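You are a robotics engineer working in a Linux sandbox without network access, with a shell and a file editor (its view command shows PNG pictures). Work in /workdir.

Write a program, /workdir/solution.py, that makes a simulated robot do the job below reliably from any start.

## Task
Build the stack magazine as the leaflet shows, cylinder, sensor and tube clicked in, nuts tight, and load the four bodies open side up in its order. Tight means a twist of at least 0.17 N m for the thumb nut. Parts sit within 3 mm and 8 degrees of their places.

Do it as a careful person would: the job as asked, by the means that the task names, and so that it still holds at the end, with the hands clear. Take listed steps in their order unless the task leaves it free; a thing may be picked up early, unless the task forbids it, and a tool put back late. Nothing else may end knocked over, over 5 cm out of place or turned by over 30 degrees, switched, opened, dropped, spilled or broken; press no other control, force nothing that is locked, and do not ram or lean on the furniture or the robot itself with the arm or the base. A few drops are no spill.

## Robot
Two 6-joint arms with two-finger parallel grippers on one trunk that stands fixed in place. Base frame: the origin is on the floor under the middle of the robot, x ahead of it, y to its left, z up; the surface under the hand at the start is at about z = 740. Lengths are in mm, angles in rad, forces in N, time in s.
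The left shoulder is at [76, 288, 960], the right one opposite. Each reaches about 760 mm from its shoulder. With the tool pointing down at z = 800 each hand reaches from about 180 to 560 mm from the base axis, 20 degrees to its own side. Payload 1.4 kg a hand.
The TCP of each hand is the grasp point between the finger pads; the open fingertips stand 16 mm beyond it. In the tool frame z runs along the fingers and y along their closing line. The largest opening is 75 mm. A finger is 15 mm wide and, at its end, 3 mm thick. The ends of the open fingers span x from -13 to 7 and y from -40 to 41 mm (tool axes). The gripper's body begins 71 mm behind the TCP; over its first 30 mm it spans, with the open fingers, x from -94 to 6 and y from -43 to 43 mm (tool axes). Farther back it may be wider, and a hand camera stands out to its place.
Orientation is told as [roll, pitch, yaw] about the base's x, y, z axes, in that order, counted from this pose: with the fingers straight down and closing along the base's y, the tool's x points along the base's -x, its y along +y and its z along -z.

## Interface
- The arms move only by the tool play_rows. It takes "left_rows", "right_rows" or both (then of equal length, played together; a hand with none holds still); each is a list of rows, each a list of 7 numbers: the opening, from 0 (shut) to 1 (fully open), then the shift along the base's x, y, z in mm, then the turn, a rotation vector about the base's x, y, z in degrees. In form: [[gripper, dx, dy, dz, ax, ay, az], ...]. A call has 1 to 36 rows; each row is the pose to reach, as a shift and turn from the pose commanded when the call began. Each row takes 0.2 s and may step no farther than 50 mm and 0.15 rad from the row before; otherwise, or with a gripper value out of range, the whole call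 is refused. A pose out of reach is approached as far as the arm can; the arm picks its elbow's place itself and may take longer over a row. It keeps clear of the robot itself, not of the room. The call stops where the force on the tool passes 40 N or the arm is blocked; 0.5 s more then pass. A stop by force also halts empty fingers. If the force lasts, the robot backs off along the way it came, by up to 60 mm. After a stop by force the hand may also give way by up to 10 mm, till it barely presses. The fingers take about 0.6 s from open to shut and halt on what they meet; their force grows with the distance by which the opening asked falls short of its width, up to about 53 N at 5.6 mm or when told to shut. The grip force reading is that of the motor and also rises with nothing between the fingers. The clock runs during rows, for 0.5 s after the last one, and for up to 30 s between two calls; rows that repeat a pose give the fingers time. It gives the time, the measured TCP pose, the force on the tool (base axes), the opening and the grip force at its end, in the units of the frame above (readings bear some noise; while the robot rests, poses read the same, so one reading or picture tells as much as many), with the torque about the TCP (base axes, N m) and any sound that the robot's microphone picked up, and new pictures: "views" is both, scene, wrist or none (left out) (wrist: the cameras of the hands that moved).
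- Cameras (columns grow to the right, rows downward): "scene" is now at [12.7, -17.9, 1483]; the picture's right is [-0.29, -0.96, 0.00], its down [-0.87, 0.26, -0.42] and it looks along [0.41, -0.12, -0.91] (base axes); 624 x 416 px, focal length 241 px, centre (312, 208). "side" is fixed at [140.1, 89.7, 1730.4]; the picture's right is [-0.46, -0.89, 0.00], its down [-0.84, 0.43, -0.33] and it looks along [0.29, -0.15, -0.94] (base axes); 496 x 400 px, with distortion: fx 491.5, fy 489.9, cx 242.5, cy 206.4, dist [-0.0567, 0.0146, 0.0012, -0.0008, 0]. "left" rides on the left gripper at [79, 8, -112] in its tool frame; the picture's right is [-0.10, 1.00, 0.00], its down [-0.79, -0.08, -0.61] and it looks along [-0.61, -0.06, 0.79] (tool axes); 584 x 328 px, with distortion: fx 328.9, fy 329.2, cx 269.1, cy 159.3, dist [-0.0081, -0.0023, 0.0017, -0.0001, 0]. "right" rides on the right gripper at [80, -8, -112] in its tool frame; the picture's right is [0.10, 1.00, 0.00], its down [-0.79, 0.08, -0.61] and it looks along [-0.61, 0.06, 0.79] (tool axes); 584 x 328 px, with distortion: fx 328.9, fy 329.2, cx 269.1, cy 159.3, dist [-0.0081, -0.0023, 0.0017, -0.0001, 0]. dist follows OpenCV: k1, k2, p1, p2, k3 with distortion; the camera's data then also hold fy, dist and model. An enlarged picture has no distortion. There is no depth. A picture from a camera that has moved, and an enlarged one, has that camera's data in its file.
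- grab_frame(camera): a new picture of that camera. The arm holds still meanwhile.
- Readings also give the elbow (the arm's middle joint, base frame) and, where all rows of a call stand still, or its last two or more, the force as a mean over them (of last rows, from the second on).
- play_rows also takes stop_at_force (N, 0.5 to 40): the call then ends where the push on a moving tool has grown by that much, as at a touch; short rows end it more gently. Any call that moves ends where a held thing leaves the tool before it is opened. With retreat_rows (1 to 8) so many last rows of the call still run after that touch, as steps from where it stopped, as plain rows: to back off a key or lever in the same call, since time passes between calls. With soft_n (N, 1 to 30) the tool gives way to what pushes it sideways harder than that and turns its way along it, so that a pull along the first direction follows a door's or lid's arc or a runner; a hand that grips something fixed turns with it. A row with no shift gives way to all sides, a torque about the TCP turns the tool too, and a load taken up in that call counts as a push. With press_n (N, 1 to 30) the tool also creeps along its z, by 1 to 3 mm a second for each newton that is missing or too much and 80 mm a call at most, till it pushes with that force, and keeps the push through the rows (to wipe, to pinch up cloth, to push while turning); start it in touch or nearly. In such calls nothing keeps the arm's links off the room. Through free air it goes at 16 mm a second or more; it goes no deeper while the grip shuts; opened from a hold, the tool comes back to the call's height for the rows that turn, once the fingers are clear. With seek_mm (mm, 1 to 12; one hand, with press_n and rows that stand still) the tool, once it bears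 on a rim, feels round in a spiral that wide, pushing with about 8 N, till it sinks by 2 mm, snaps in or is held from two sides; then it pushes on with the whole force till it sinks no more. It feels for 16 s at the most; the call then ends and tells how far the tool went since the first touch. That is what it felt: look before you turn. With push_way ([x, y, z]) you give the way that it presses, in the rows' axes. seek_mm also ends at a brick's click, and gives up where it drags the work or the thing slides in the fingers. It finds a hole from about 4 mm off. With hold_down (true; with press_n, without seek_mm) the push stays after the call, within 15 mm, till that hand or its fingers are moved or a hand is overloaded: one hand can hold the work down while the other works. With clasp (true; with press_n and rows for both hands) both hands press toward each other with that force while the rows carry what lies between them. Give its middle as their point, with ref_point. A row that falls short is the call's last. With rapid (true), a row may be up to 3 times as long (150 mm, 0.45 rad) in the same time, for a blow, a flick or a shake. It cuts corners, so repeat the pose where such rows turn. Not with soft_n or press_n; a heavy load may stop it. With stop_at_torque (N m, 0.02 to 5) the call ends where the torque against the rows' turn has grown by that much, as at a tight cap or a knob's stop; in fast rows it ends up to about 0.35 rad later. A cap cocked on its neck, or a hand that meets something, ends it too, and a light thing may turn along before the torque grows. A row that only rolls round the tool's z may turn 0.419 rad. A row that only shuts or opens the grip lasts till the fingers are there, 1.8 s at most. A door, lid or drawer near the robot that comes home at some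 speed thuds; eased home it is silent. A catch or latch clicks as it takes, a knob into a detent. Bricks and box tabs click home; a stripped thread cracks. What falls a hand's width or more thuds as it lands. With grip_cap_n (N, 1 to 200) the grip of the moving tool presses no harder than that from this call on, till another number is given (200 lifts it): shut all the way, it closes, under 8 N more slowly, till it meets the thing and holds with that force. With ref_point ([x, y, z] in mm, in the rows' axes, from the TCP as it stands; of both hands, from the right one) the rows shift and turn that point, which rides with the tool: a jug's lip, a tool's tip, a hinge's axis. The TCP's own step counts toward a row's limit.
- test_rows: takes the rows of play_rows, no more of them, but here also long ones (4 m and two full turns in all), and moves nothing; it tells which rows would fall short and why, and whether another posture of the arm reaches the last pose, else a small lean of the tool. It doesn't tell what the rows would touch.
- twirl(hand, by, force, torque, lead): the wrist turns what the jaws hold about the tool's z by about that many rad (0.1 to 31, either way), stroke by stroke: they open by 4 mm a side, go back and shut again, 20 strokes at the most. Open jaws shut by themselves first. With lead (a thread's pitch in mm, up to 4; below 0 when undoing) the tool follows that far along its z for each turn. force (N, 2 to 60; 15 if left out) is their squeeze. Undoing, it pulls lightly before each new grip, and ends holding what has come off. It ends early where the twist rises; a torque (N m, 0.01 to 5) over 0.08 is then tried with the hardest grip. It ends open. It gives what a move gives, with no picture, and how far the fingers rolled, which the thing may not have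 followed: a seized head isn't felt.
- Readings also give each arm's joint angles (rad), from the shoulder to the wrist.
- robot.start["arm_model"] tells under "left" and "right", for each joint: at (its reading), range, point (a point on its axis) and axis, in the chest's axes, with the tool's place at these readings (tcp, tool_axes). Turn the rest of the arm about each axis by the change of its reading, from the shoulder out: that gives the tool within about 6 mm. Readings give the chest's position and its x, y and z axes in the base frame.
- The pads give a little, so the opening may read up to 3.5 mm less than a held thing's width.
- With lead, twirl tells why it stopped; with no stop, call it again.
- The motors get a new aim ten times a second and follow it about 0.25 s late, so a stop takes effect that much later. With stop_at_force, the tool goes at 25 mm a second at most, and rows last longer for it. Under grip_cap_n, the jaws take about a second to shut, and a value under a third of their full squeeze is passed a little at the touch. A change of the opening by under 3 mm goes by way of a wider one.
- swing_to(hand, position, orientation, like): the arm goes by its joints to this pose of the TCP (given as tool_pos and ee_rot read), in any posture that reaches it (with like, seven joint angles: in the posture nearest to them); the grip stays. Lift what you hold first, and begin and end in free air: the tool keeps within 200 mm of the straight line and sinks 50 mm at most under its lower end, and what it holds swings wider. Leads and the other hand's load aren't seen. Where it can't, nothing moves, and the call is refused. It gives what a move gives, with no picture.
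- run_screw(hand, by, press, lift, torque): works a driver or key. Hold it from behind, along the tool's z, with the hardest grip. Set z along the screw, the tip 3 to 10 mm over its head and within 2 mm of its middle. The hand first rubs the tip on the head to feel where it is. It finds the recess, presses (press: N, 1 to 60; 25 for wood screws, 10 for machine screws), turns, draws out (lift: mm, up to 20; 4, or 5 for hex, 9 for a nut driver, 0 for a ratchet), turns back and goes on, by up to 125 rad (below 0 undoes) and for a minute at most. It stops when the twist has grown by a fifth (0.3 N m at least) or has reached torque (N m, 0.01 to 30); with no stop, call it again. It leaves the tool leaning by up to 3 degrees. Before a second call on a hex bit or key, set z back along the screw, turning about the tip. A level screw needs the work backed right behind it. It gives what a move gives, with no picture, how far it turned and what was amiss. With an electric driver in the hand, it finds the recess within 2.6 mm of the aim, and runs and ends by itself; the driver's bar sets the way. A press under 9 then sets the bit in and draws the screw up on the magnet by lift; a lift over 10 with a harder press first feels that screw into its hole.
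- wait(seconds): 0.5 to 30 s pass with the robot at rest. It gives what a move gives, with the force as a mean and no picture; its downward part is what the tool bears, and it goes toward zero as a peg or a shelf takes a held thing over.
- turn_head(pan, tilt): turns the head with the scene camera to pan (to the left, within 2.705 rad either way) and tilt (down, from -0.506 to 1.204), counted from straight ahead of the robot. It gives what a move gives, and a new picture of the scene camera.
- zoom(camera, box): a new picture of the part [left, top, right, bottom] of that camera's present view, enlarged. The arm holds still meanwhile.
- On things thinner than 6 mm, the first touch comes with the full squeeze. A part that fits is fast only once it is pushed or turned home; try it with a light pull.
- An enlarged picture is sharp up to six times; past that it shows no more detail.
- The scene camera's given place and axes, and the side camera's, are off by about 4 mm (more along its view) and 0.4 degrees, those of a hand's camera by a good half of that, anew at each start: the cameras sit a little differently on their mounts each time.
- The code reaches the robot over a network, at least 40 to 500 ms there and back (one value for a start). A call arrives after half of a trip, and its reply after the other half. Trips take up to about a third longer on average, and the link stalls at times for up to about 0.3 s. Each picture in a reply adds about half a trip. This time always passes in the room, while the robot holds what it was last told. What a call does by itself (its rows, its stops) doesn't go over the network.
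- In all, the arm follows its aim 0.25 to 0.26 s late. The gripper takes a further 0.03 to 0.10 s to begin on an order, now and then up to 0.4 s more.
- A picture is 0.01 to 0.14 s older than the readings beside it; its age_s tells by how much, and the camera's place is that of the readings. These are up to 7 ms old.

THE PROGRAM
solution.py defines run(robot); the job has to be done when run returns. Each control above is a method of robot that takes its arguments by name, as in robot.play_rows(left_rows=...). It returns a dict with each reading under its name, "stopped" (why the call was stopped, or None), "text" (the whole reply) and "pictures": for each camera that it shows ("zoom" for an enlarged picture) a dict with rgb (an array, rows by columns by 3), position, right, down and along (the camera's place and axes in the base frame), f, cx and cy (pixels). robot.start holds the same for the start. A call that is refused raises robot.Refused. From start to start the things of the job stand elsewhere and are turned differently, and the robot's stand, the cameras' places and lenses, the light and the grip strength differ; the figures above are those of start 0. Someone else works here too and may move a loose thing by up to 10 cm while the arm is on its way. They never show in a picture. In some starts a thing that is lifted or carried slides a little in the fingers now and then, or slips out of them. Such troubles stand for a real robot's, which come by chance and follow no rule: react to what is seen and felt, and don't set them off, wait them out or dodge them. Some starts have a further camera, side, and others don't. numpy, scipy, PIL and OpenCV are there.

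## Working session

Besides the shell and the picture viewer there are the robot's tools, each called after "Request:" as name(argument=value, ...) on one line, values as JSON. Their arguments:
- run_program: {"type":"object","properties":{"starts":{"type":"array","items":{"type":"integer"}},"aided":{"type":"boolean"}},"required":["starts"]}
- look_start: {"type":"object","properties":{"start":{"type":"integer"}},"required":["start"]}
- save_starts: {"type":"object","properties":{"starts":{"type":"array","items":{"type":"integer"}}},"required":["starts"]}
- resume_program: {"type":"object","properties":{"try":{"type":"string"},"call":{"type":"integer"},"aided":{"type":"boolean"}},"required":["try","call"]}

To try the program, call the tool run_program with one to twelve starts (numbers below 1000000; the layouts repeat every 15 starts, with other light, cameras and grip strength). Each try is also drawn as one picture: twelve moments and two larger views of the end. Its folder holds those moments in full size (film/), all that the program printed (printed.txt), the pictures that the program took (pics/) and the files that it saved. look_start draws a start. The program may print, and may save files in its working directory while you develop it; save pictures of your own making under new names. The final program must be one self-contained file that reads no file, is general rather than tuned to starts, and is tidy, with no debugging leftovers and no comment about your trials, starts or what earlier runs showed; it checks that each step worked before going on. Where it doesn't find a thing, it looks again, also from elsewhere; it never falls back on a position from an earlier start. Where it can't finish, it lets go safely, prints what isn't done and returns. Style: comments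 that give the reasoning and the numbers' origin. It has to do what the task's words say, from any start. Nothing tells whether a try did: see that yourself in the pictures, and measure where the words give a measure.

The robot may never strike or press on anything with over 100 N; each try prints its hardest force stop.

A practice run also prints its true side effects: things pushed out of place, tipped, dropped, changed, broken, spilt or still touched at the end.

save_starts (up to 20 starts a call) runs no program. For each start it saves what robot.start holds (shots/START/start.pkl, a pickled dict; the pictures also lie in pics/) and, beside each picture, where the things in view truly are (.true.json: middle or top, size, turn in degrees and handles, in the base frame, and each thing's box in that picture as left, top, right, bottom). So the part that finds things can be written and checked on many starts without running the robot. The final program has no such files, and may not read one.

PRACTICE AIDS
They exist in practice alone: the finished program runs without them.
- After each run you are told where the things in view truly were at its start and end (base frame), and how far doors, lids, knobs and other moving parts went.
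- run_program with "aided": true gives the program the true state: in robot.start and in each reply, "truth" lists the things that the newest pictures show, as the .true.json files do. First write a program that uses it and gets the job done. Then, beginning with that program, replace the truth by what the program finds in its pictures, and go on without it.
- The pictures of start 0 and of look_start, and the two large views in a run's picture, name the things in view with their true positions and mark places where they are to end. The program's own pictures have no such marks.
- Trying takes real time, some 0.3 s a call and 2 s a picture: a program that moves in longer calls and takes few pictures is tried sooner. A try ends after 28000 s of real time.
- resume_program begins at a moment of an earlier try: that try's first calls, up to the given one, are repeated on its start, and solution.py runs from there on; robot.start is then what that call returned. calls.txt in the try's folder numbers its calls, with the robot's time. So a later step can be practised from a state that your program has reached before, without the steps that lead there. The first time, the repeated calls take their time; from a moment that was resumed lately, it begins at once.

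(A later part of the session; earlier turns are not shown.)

View /tmp/a.png

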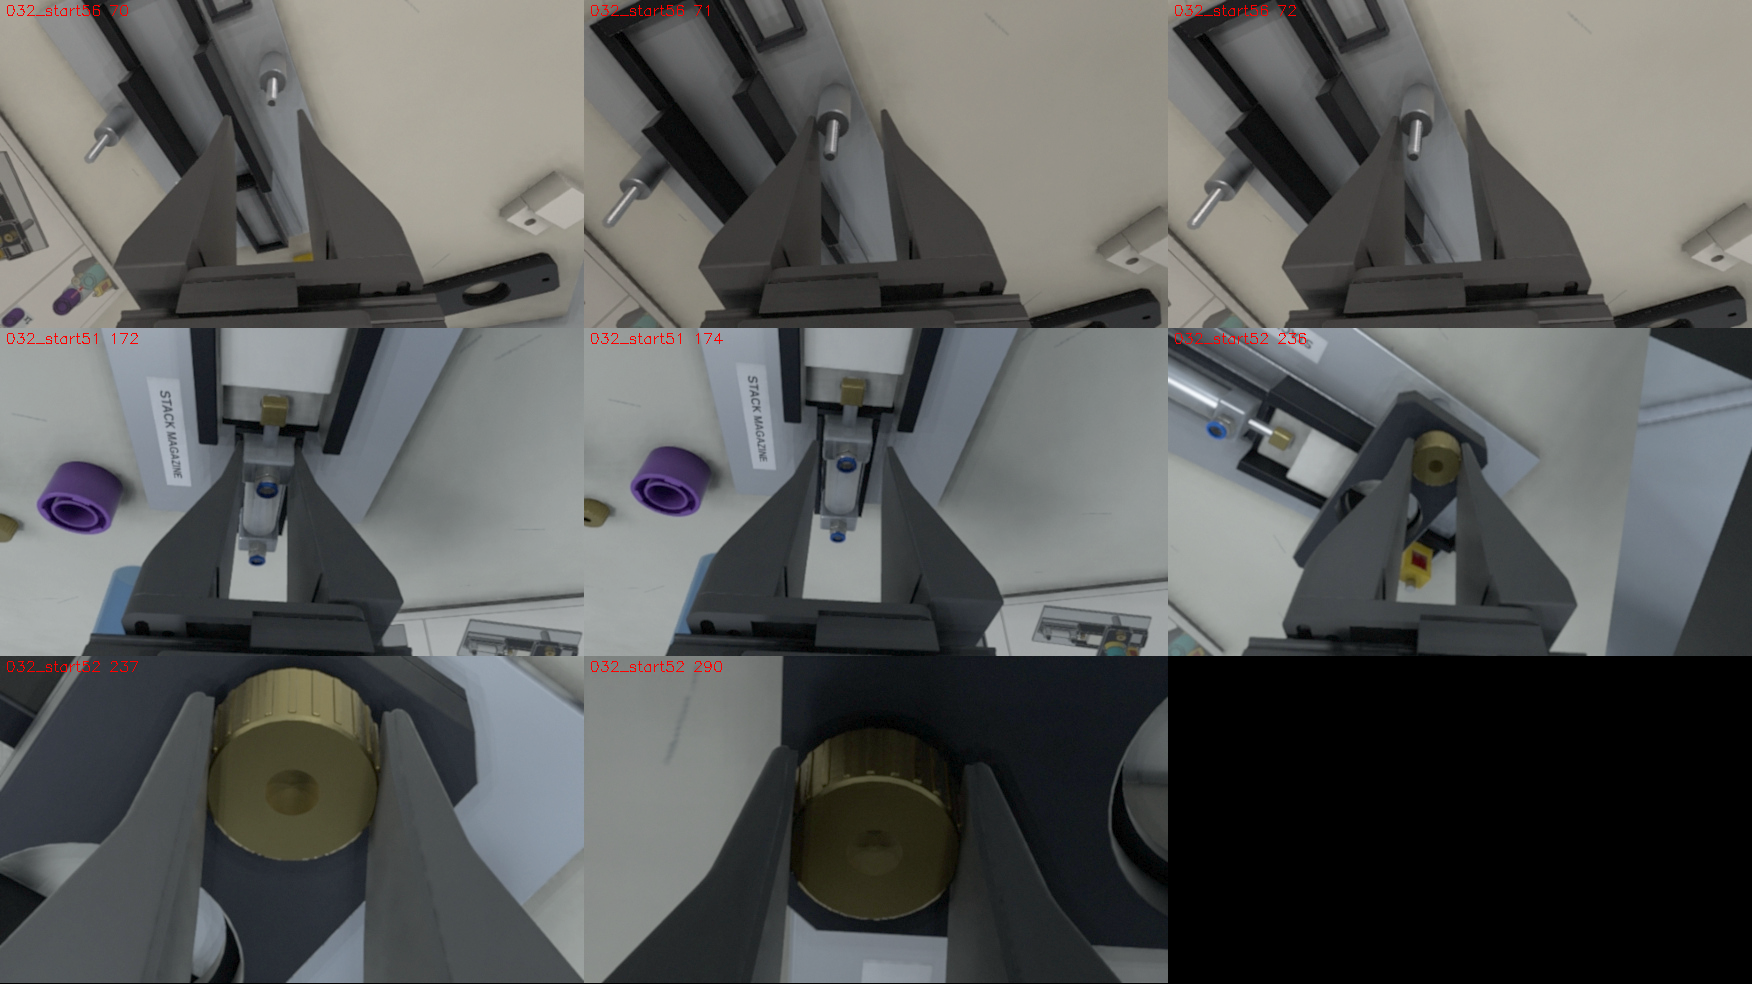

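```bash
cd /workdir; ls; wc -l src/*; ls dev tools
```

```text
# NOTES (persistent)
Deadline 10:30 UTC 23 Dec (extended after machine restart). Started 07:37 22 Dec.
tools/simplan.py out.png starts... = offline planner check (tools/front.json = table edges). Table front: take FIRST edge going from table toward robot (stand edge is stronger).
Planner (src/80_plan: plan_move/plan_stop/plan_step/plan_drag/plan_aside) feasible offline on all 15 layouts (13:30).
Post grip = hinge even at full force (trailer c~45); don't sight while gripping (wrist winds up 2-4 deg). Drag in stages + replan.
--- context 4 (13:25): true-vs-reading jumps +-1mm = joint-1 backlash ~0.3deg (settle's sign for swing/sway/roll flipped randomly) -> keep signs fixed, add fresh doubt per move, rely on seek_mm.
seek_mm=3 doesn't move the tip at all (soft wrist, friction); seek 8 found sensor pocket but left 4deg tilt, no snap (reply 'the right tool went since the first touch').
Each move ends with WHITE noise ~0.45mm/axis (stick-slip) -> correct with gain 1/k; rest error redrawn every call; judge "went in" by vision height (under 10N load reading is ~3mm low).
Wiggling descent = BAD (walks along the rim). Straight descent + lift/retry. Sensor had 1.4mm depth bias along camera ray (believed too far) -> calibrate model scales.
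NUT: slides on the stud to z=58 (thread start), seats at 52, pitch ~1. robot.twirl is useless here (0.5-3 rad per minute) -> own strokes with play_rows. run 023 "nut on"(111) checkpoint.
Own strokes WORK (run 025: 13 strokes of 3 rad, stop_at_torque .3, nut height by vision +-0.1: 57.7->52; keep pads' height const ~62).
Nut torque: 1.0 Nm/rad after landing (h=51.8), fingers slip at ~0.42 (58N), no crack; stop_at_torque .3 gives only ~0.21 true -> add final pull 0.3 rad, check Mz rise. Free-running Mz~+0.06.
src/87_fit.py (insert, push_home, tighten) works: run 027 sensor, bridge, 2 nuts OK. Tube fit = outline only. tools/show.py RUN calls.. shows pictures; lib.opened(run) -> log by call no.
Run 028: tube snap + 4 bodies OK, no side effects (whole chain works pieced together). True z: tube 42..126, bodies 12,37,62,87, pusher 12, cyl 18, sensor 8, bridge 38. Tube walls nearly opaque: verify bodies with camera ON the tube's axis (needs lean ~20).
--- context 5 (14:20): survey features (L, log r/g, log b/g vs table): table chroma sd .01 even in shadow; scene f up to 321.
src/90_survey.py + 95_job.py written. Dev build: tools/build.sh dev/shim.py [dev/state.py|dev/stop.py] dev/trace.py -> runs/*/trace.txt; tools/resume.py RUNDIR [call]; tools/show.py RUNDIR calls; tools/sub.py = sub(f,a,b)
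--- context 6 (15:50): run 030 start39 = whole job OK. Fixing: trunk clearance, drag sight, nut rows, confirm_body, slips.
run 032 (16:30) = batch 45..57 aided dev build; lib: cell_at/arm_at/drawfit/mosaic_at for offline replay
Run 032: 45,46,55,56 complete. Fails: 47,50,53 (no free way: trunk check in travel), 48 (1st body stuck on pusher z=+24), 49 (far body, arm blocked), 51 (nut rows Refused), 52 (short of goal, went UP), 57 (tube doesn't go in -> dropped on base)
__pycache__
dev
old
pics
runs
shots
solution.py
src
start0
tools
   120 src/10_geometry.py
   172 src/20_shapes.py
   175 src/30_parts.py
   221 src/40_vision.py
   101 src/50_arm.py
   123 src/60_world.py
   328 src/70_robot.py
    35 src/75_cell.py
   238 src/80_plan.py
   140 src/85_hands.py
   155 src/87_fit.py
   291 src/90_survey.py
   147 src/95_job.py
  2246 total
dev:
e_trunk.py
shim.py
state.py
stop.py
trace.py

tools:
build.sh
front.json
lay.py
lib.py
mont.py
params.py
resume.py
show.py
simplan.py
sub.py
sv.py
tr.sh
```

```bash
cd /workdir; cat src/10_geometry.py src/30_parts.py src/50_arm.py
```

```text
import contextlib
import functools
import itertools

import cv2
import numpy as np
from scipy import ndimage
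from scipy.spatial.transform import Rotation

# ---------------------------------------------------------------------------
# Geometry. Lengths are in mm, angles in rad; a pose is a 4 x 4 matrix.
# ---------------------------------------------------------------------------

DEG = np.pi / 180
EX, EY, EZ = np.eye(3)
DOWN = np.diag([-1.0, 1.0, -1.0])  # the tool's axes at roll = pitch = yaw = 0


def unit(v):
    return v / np.maximum(np.linalg.norm(v, axis=-1, keepdims=True), 1e-9)


def norm(v):
    return float(np.linalg.norm(v))


def wrap(angle, period=2 * np.pi):
    return (angle + period / 2) % period - period / 2


def rot(vector):
    return cv2.Rodrigues(np.array(vector, float))[0]


def rotvec(matrix):
    return Rotation.from_matrix(matrix[:3, :3]).as_rotvec()


def pose(position=(0, 0, 0), axes=None):
    out = np.eye(4)
    out[:3, 3] = position
    if axes is not None:
        out[:3, :3] = axes
    return out


def flat_pose(x, y, z, yaw):
    c, s = np.cos(yaw), np.sin(yaw)
    return np.array([[c, -s, 0, x], [s, c, 0, y], [0, 0, 1, z], [0, 0, 0, 1.0]])


def inv(p):
    return pose(-p[:3, :3].T @ p[:3, 3], p[:3, :3].T)


def apply(p, points):
    """The points as one pose, or each of many poses, places them."""
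    p = np.asarray(p)
    shift = p[:3, 3] if p.ndim == 2 else p[..., None, :3, 3]
    return np.asarray(points, float) @ np.swapaxes(p[..., :3, :3], -1, -2) + shift


def shifted(p, shift):
    return pose(p[:3, 3] + shift, p[:3, :3])


def yaw_of(p):
    return float(np.arctan2(p[1, 0] - p[0, 1], p[0, 0] + p[1, 1]))


def tilt_of(p):
    return float(np.arccos(np.clip(p[2, 2], -1, 1)))


def step_pose(step):
    """The pose of a small step: a shift and a rotation vector."""
    return pose(step[:3], rot(step[3:]))


def pose_step(p):
    return np.r_[p[:3, 3], rotvec(p)]


def gap(a, b):
    """The shift and the turn between two poses."""
    step = pose_step(inv(a) @ b)
    return norm(step[:3]), norm(step[3:])


def skew(v):
    return np.array([[0, -v[2], v[1]], [v[2], 0, -v[0]], [-v[1], v[0], 0.0]])


def adjoint(p):
    """Turns a small step in the frame p into the same step in p's parent frame."""
    out = np.zeros((6, 6))
    out[:3, :3] = out[3:, 3:] = p[:3, :3]
    out[:3, 3:] = skew(p[:3, 3]) @ p[:3, :3]
    return out


def between(a, b, share):
    turn = rot(share * rotvec(b[:3, :3] @ a[:3, :3].T))
    return pose(a[:3, 3] + share * (b[:3, 3] - a[:3, 3]), turn @ a[:3, :3])


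def outline_of(points):
    """The convex outline of points, seen from above."""
    return cv2.convexHull(np.float32(points[:, :2]))[:, 0]


def beside(outline, points):
    """How far the nearest of the points lies outside a convex outline; below zero it is inside."""
    outward = unit(np.roll(outline, -1, 0) - outline)[:, ::-1] * [1, -1]
    return (points[:, :2] @ outward.T - (outward * outline).sum(1)).max(1).min()


def spread(shift, turn):
    """The covariance of a small step with these deviations along and about its axes."""
    return np.diag(np.r_[np.ones(3) * shift, np.ones(3) * turn] ** 2)


# ---------------------------------------------------------------------------
# The parts, measured by fitting these shapes to close pictures from many sides. Each has its
# origin under its middle. Rounded edges make boxes look 0.3 to 0.4 mm smaller all round.
# ---------------------------------------------------------------------------

STUDS = ((-45.0, 58.0), (-45.0, -58.0))
STUD_TOP = 63.0


def add_pocket(shape, x, y, floor, top):
    """Four 4 mm walls with a lead-in chamfer round the given inner span."""
    for axis, span, ends in ((0, x, y), (1, (y[0] - 4, y[1] + 4), x)):
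        for end, way in zip(ends, (-1, 1)):
            shape.prism([(end, floor), (end + 4 * way, floor), (end + 4 * way, top),
                         (end + 1.2 * way, top), (end, top - 1.75)], *span, "black", axis)


def base_shape():
    """+x points to the cylinder's end, +y to the sensor's side."""
    s = Shape(3.0)
    s.box((-121.4, 121.4), (-69.3, 69.3), (1.0, 8.2), "metal")
    s.box((-120, 117.3), (-29, 29), (8.2, 12.7), "metal")
    for way in (-1, 1):
        y = sorted((21.3 * way, 28.7 * way))
        s.box((-73.7, 35.0), y, (12.7, 37.4), "black")
        s.box((-119.85, -73.7), y, (12.7, 19.35), "black")
    for x, y in STUDS:
        s.rod((x, y, 8.2), 29.6, 7.9, "metal")
        s.rod((x, y, 37.8), 24.2, 2.97, "metal")
    s.box((-120, -113.3), (-20.7, 20.7), (12.7, 23.6), "black")
    s.box((31.6, 35.2), (-21.3, 21.3), (12.7, 23.6), "black")
    s.box((36, 116.7), (-15.45, 15.45), (12.7, 18.45), "metal")
    add_pocket(s, (39.5, 112.3), (-11.4, 11.4), 18.45, 24.75)
    add_pocket(s, (-110.6, -85.6), (37.5, 54.45), 8.2, 15.65)
    s.box((25, 95.1), (-55.1, -41), (8.2, 8.25), "label")
    return s


def pusher_shape():
    s = Shape(1.5)
    s.box((-26.7, 5.9), (-19.75, 19.75), (0.3, 21.6), "white")
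    s.box((5.9, 26.8), (-19.8, 19.8), (0.3, 12.8), "white")
    s.bore((18, 0, 4), 8.8, 4.72, "hole")
    return s


def cylinder_shape():
    """The rod points along -x; the pin under its brass end enters the pusher's hole."""
    s = Shape(1.5)
    for x in ((-24.1, -10.7), (33.7, 47.1)):
        s.box(x, (-10.75, 10.75), (0.4, 21.5), "metal")
    for x in (-17.5, 40.5):
        s.rod((x, 0, 21.5), 8.9, 4.5, "metal")
        s.rod((x, 0, 30.4), 1.4, 4.55, "blue")
        s.bore((x, 0, 30.4), 1.4, 3.35, "hole")
    s.rod((-10.7, 0, 11), 44.4, 9.0, "metal", EX)
    s.rod((-37.7, 0, 11), 13.6, 3.0, "metal", EX)
    s.box((-47.3, -37.7), (-4.7, 4.7), (8.4, 14.8), "brass")
    s.rod((-42.5, 0, 2.2), 6.2, 3.35, "metal")
    return s


def sensor_shape():
    """The red window is on the -y face."""
    s = Shape(1.2)
    s.box((-11.7, 11.7), (-7.7, 7.7), (0.4, 33.6), "yellow")
    s.rod((0, 0, 33.6), 8.0, 3.8, "metal")
    s.box((-6.9, 6.9), (-8.3, -7.7), (16, 30), "red")
    return s


def bridge_shape():
    s = Shape(2.5)
    x, y, cut = 27.85, 69.9, 6.4
    s.prism([(x, y - cut), (x - cut, y), (cut - x, y), (-x, y - cut),
             (-x, cut - y), (cut - x, -y), (x - cut, -y), (x, cut - y)], 0.2, 13.9, "black")
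    s.bore((0, 0, 5), 8.9, 24.5, "black")
    s.bore((0, 0, 0.2), 4.9, 21.4, "black")
    for way in (-1, 1):
        s.bore((0, 58 * way, 0.2), 13.7, 3.6, "black")
    return s


def nut_shape():
    s = Shape(1.0)
    s.rod((0, 0, 0.2), 11.7, 10.85, "brass")
    s.bore((0, 0, 0.2), 11.7, 3.35, "hole")
    return s


def tube_shape():
    s = Shape(2.0, clear=True)
    s.rod((0, 0, 0), 84, 24, "clear")
    s.bore((0, 0, 0), 84, 21.8, "clear")
    return s


def body_shape(colour):
    s = Shape(1.5)
    s.rod((0, 0, 0.2), 24.7, 20, colour)
    s.bore((0, 0, 4), 20.9, 17.3, "hole")
    s.rod((0, 0, 4), 20.7, 12.4, colour)
    s.bore((0, 0, 4), 20.7, 10.85, "hole")
    return s


class Kind:
    """A kind of part: its shape, how many turns about its upright leave it the same, and its holds.

    A hold is the point to put the pads on, the line along which they close, the width there and
    a cost. Holds that cost 1 or more serve only to move the part about on the table.
    """

    def __init__(self, shape, symmetry, *holds, tumbles=(EY, 2 * EY)):
        self.shape, self.holds = shape, holds
        self.spins = np.array([flat_pose(0, 0, 0, 2 * np.pi * k / symmetry) for k in range(symmetry)])
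        self.height = shape.corners[:, 2].max()
        self.radius = np.linalg.norm(shape.corners[:, :2], axis=1).max()
        # The attitudes in which it can lie, upright first, with its middle over the origin.
        self.rests = [pose()]
        for turn in tumbles:
            axes = rot(np.multiply(turn, np.pi / 2))
            corners = shape.corners @ axes.T
            self.rests.append(pose(-np.r_[corners.mean(0)[:2], corners[:, 2].min()], axes))


ROUND = 18  # round parts are planned for in steps of 20 degrees
BODY_COLOURS = ("purple", "yellow", "teal")
KINDS = {
    # The posts under the studs are the base's only handles that a hand can lean away from.
    "base": Kind(base_shape(), 1, *(((*stud, 24), axis, 16, 0) for stud in STUDS for axis in spokes(EZ, 24)[:12]),
                 tumbles=()),
    # In the channel there is room for the fingers only on the pusher's high block.
    "pusher": Kind(pusher_shape(), 1, ((-10.4, 0, 20.5), EX, 33, 0), ((0, 0, 8), EX, 54, 1.2),
                   ((-5, 0, 9), EY, 40, 1), tumbles=(EX, -EX, -EY, 2 * EX)),
    "cylinder": Kind(cylinder_shape(), 1, ((40.4, 0, 14.5), EY, 22, 0), ((-17.4, 0, 14.5), EY, 22, 0.3),
                     ((11.5, 0, 9), EY, 18, 1), ((-17.5, 0, 28), EX, 9, 4), ((40.5, 0, 28), EX, 9, 4),
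                     tumbles=(EX, -EX)),
    "sensor": Kind(sensor_shape(), 1, ((0, 0, 21), EX, 24, 0), ((0, 0, 21), EY, 16, 0.2),
                   tumbles=(EX, -EX, EY, -EY)),
    "bridge": Kind(bridge_shape(), 2, ((0, 0, 8), EX, 56, 0), tumbles=(2 * EX,)),
    "nut": Kind(nut_shape(), ROUND, ((0, 0, 8), EY, 22, 0), tumbles=(EY,)),
    "tube": Kind(tube_shape(), ROUND, ((0, 0, 40), EY, 48, 0), tumbles=(EY,)),
    # The fingers don't fit into the tube, so they leave a body's lower half free.
    **{colour + " body": Kind(body_shape(colour), ROUND, ((0, 0, 20), EY, 40, 0), ((0, 0, 10), EY, 40, 1))
       for colour in BODY_COLOURS},
}


class Seat:
    """Where a part belongs in the base's frame.

    It meets its guides depth mm higher up, and goes in if it lies within play mm there. The hand
    may lean by so many degrees while it brings it.
    """

    def __init__(self, name, position, depth, play, lean):
        self.name, self.pose, self.depth, self.play, self.lean = name, pose(position), depth, play, lean * DEG
        self.holds = [hold for hold in KINDS[name].holds if hold[3] < 1]
        self.clicks = name in ("cylinder", "sensor", "tube")
        self.part = None  # the thing that has been brought here
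        self.done = False


def seats_for(colours):
    """The leaflet's steps 2 to 11, with bodies of these colours.

    A nut's seat is where its thread begins, a body's is where the hand lets it fall.
    """
    return [Seat("pusher", (2.5, 0, 12.5), 25, 0.8, 35), Seat("cylinder", (64.4, 0, 18.45), 6.3, 0.6, 25),
            Seat("sensor", (-98.1, 46, 8.2), 7.5, 0.6, 25), Seat("bridge", (-45, 0, 38), 25, 0.5, 30),
            *(Seat("nut", (*stud, 58), 5, 0.5, 0) for stud in STUDS), Seat("tube", (-45, 0, 42.3), 9.6, 0.6, 25),
            *(Seat(colour + " body", (-45, 0, 116.3), 10, 0.8, 35) for colour in colours)]


# ---------------------------------------------------------------------------
# The arm's kinematics. The lengths come from robot.start["arm_model"].
# ---------------------------------------------------------------------------

HANDS = ("left", "right")
SHOULDERS = {"left": np.array([60.0, 300.0, 960.0]), "right": np.array([60.0, -300.0, 960.0])}
# Here the hands hide next to none of the table from the head, and keep off the wall on the left.
PARKS = {"left": pose((230, 315, 980), DOWN), "right": pose((200, -400, 980), rot(-35 * DEG * EZ) @ DOWN)}
UPPER_ARM, FOREARM, WRIST_LINK, SHOULDER_OUT = 264.0, 252.25, 74.0, 20.0
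FOREARM_BEND = 0.2402  # the forearm's line against its joint's zero
WRIST_IN_TOOL = np.array([-44.0, 0.0, -166.3])  # where the last two axes cross
# Swing, shoulder, elbow, pitch, sway, roll. The elbow's lower end is where the arm is stretched.
JOINT_LOW = np.array([-2.5, -1.536, FOREARM_BEND, -1.536, -1.536, -2.059])
JOINT_HIGH = np.array([2.5, 2.059, 3.054, 1.536, 1.536, 2.059])


def posture(hand, tools):
    """Joint angles, points on the joints' axes and those axes, for one tool pose or many."""
    tools = np.asarray(tools)
    x, z = tools[..., :3, 0], tools[..., :3, 2]
    wrist = tools[..., :3, 3] + tools[..., :3, :3] @ WRIST_IN_TOOL
    foot = np.broadcast_to(SHOULDERS[hand], wrist.shape)
    out = unit((wrist - foot) * [1, 1, 0])
    across = np.cross(EZ, out)
    sway = np.arcsin(np.clip((z * across).sum(-1), -1, 1))
    link = unit(z - across * np.sin(sway)[..., None])
    sway_axis = np.cross(across, link)
    roll = np.arctan2((np.cross(sway_axis, x) * z).sum(-1), (sway_axis * x).sum(-1))
    shoulder, pitch_point = foot + SHOULDER_OUT * out, wrist - WRIST_LINK * link
    far, high = ((pitch_point - shoulder) * out).sum(-1), (pitch_point - shoulder)[..., 2]
    cos = (far ** 2 + high ** 2 - UPPER_ARM ** 2 - FOREARM ** 2) / (2 * UPPER_ARM * FOREARM)
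    bend = np.arccos(np.clip(cos, -1, 1))
    lift = np.arctan2(far, high) - np.arctan2(FOREARM * np.sin(bend), UPPER_ARM + FOREARM * np.cos(bend))
    elbow = shoulder + UPPER_ARM * (np.sin(lift)[..., None] * out + np.cos(lift)[..., None] * EZ)
    pitch = wrap(np.arctan2((link * out).sum(-1), link[..., 2]) - lift - bend - FOREARM_BEND)
    angles = np.stack([np.arctan2(out[..., 1], out[..., 0]), lift,
                       bend + FOREARM_BEND - np.maximum(cos - 1, 0), pitch, sway, roll], -1)
    points = np.stack([foot, shoulder, elbow, pitch_point, wrist, wrist], -2)
    axes = np.stack([np.broadcast_to(EZ, out.shape), across, across, across, sway_axis, z], -2)
    return angles, points, axes


def bend(tool, points, axes, turns):
    """The tool's pose after the joints have turned by so much."""
    for point, axis, turn in zip(points[::-1], axes[::-1], turns[::-1]):
        turning = rot(turn * axis)
        tool = pose(point - turning @ point, turning) @ tool
    return tool


# ---------------------------------------------------------------------------
# The hand, in the tool's frame.
# ---------------------------------------------------------------------------

FULL_OPENING = 75.0
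# A finger's cross sections, fitted to its outline in the hand's pictures: z, the x of its far
# edge, and its thickness. The edge on the camera's side is straight.
FINGER_SECTIONS = ((15.4, -4.7, 2.7), (6.7, -13.5, 4.35), (-10.8, -25.5, 7.35),
                   (-47.5, -54.8, 22.7), (-52.0, -75.0, 28.0))
FINGER_EDGE = 5.9


def hand_shape(opening):
    s = Shape(1.5)
    s.box((-104, 3), (-70, 70), (-85, -59), "finger")
    s.points, s.tangents = s.points[:0], s.tangents[:0]  # the palm only hides things
    for way in (-1, 1):
        pad = way * opening / 2
        rings = [np.array([(FINGER_EDGE, pad, z), (x, pad, z), (x, pad + way * thick, z),
                           (FINGER_EDGE, pad + way * thick, z)]) for z, x, thick in FINGER_SECTIONS]
        for lower, upper in zip(rings, rings[1:]):
            s.loft(lower, upper, "finger")
    return s


def hand_points(opening):
    """Points that hem in the hand: on the fingertips, on the fingers' roots, and on the rest."""
    def fingers(heights, spacing):
        points = []
        for z in heights:
            far = np.interp(-z, (-16, -7, 11, 44, 58), (-7, -15, -28, -60, -104))
            thick = np.interp(-z, (-16, -7, 11, 52), (3, 4.4, 7.4, 28))
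            points += itertools.product(np.linspace(far, 7, int((7 - far) / spacing) + 2),
                                        np.outer((-1, 1), (opening / 2, opening / 2 + thick)).flat, [z])
        return np.array(points)

    palm = list(itertools.product(np.linspace(-104, 8, 7), np.linspace(-68, 68, 8), [-58]))
    camera = list(itertools.product((70, 86, 102), (-24, 0, 24), (-102, -130)))
    wrist = [(-44, 0, z) + radius * spokes(EZ, 20) for z, radius in ((-145, 60), (-160, 85), (-230, 85))]
    return fingers(range(16, -12, -3), 4), fingers(range(-17, -53, -7), 8), np.vstack([palm, camera, *wrist])


def trunk_room(hand, tools):
    """How far the hand's corners are from where the robot would refuse to go: from the plate that
    it stands on, the arm's own foot and the head's mast. The sizes were felt out with test_rows."""
    corners = [(0, -40, 10), (0, 40, 10), *itertools.product((-95, 0), (-45, 45), [-70]), (95, 0, -115), WRIST_IN_TOOL]
    x, y, z = np.moveaxis(apply(tools, corners), -1, 0)
    foot = np.hypot(x - SHOULDERS[hand][0], y - SHOULDERS[hand][1])
    return np.minimum(np.maximum(x - 190, z - 910), np.minimum(foot - 75, np.hypot(x, y) - 100)).min(-1)
```

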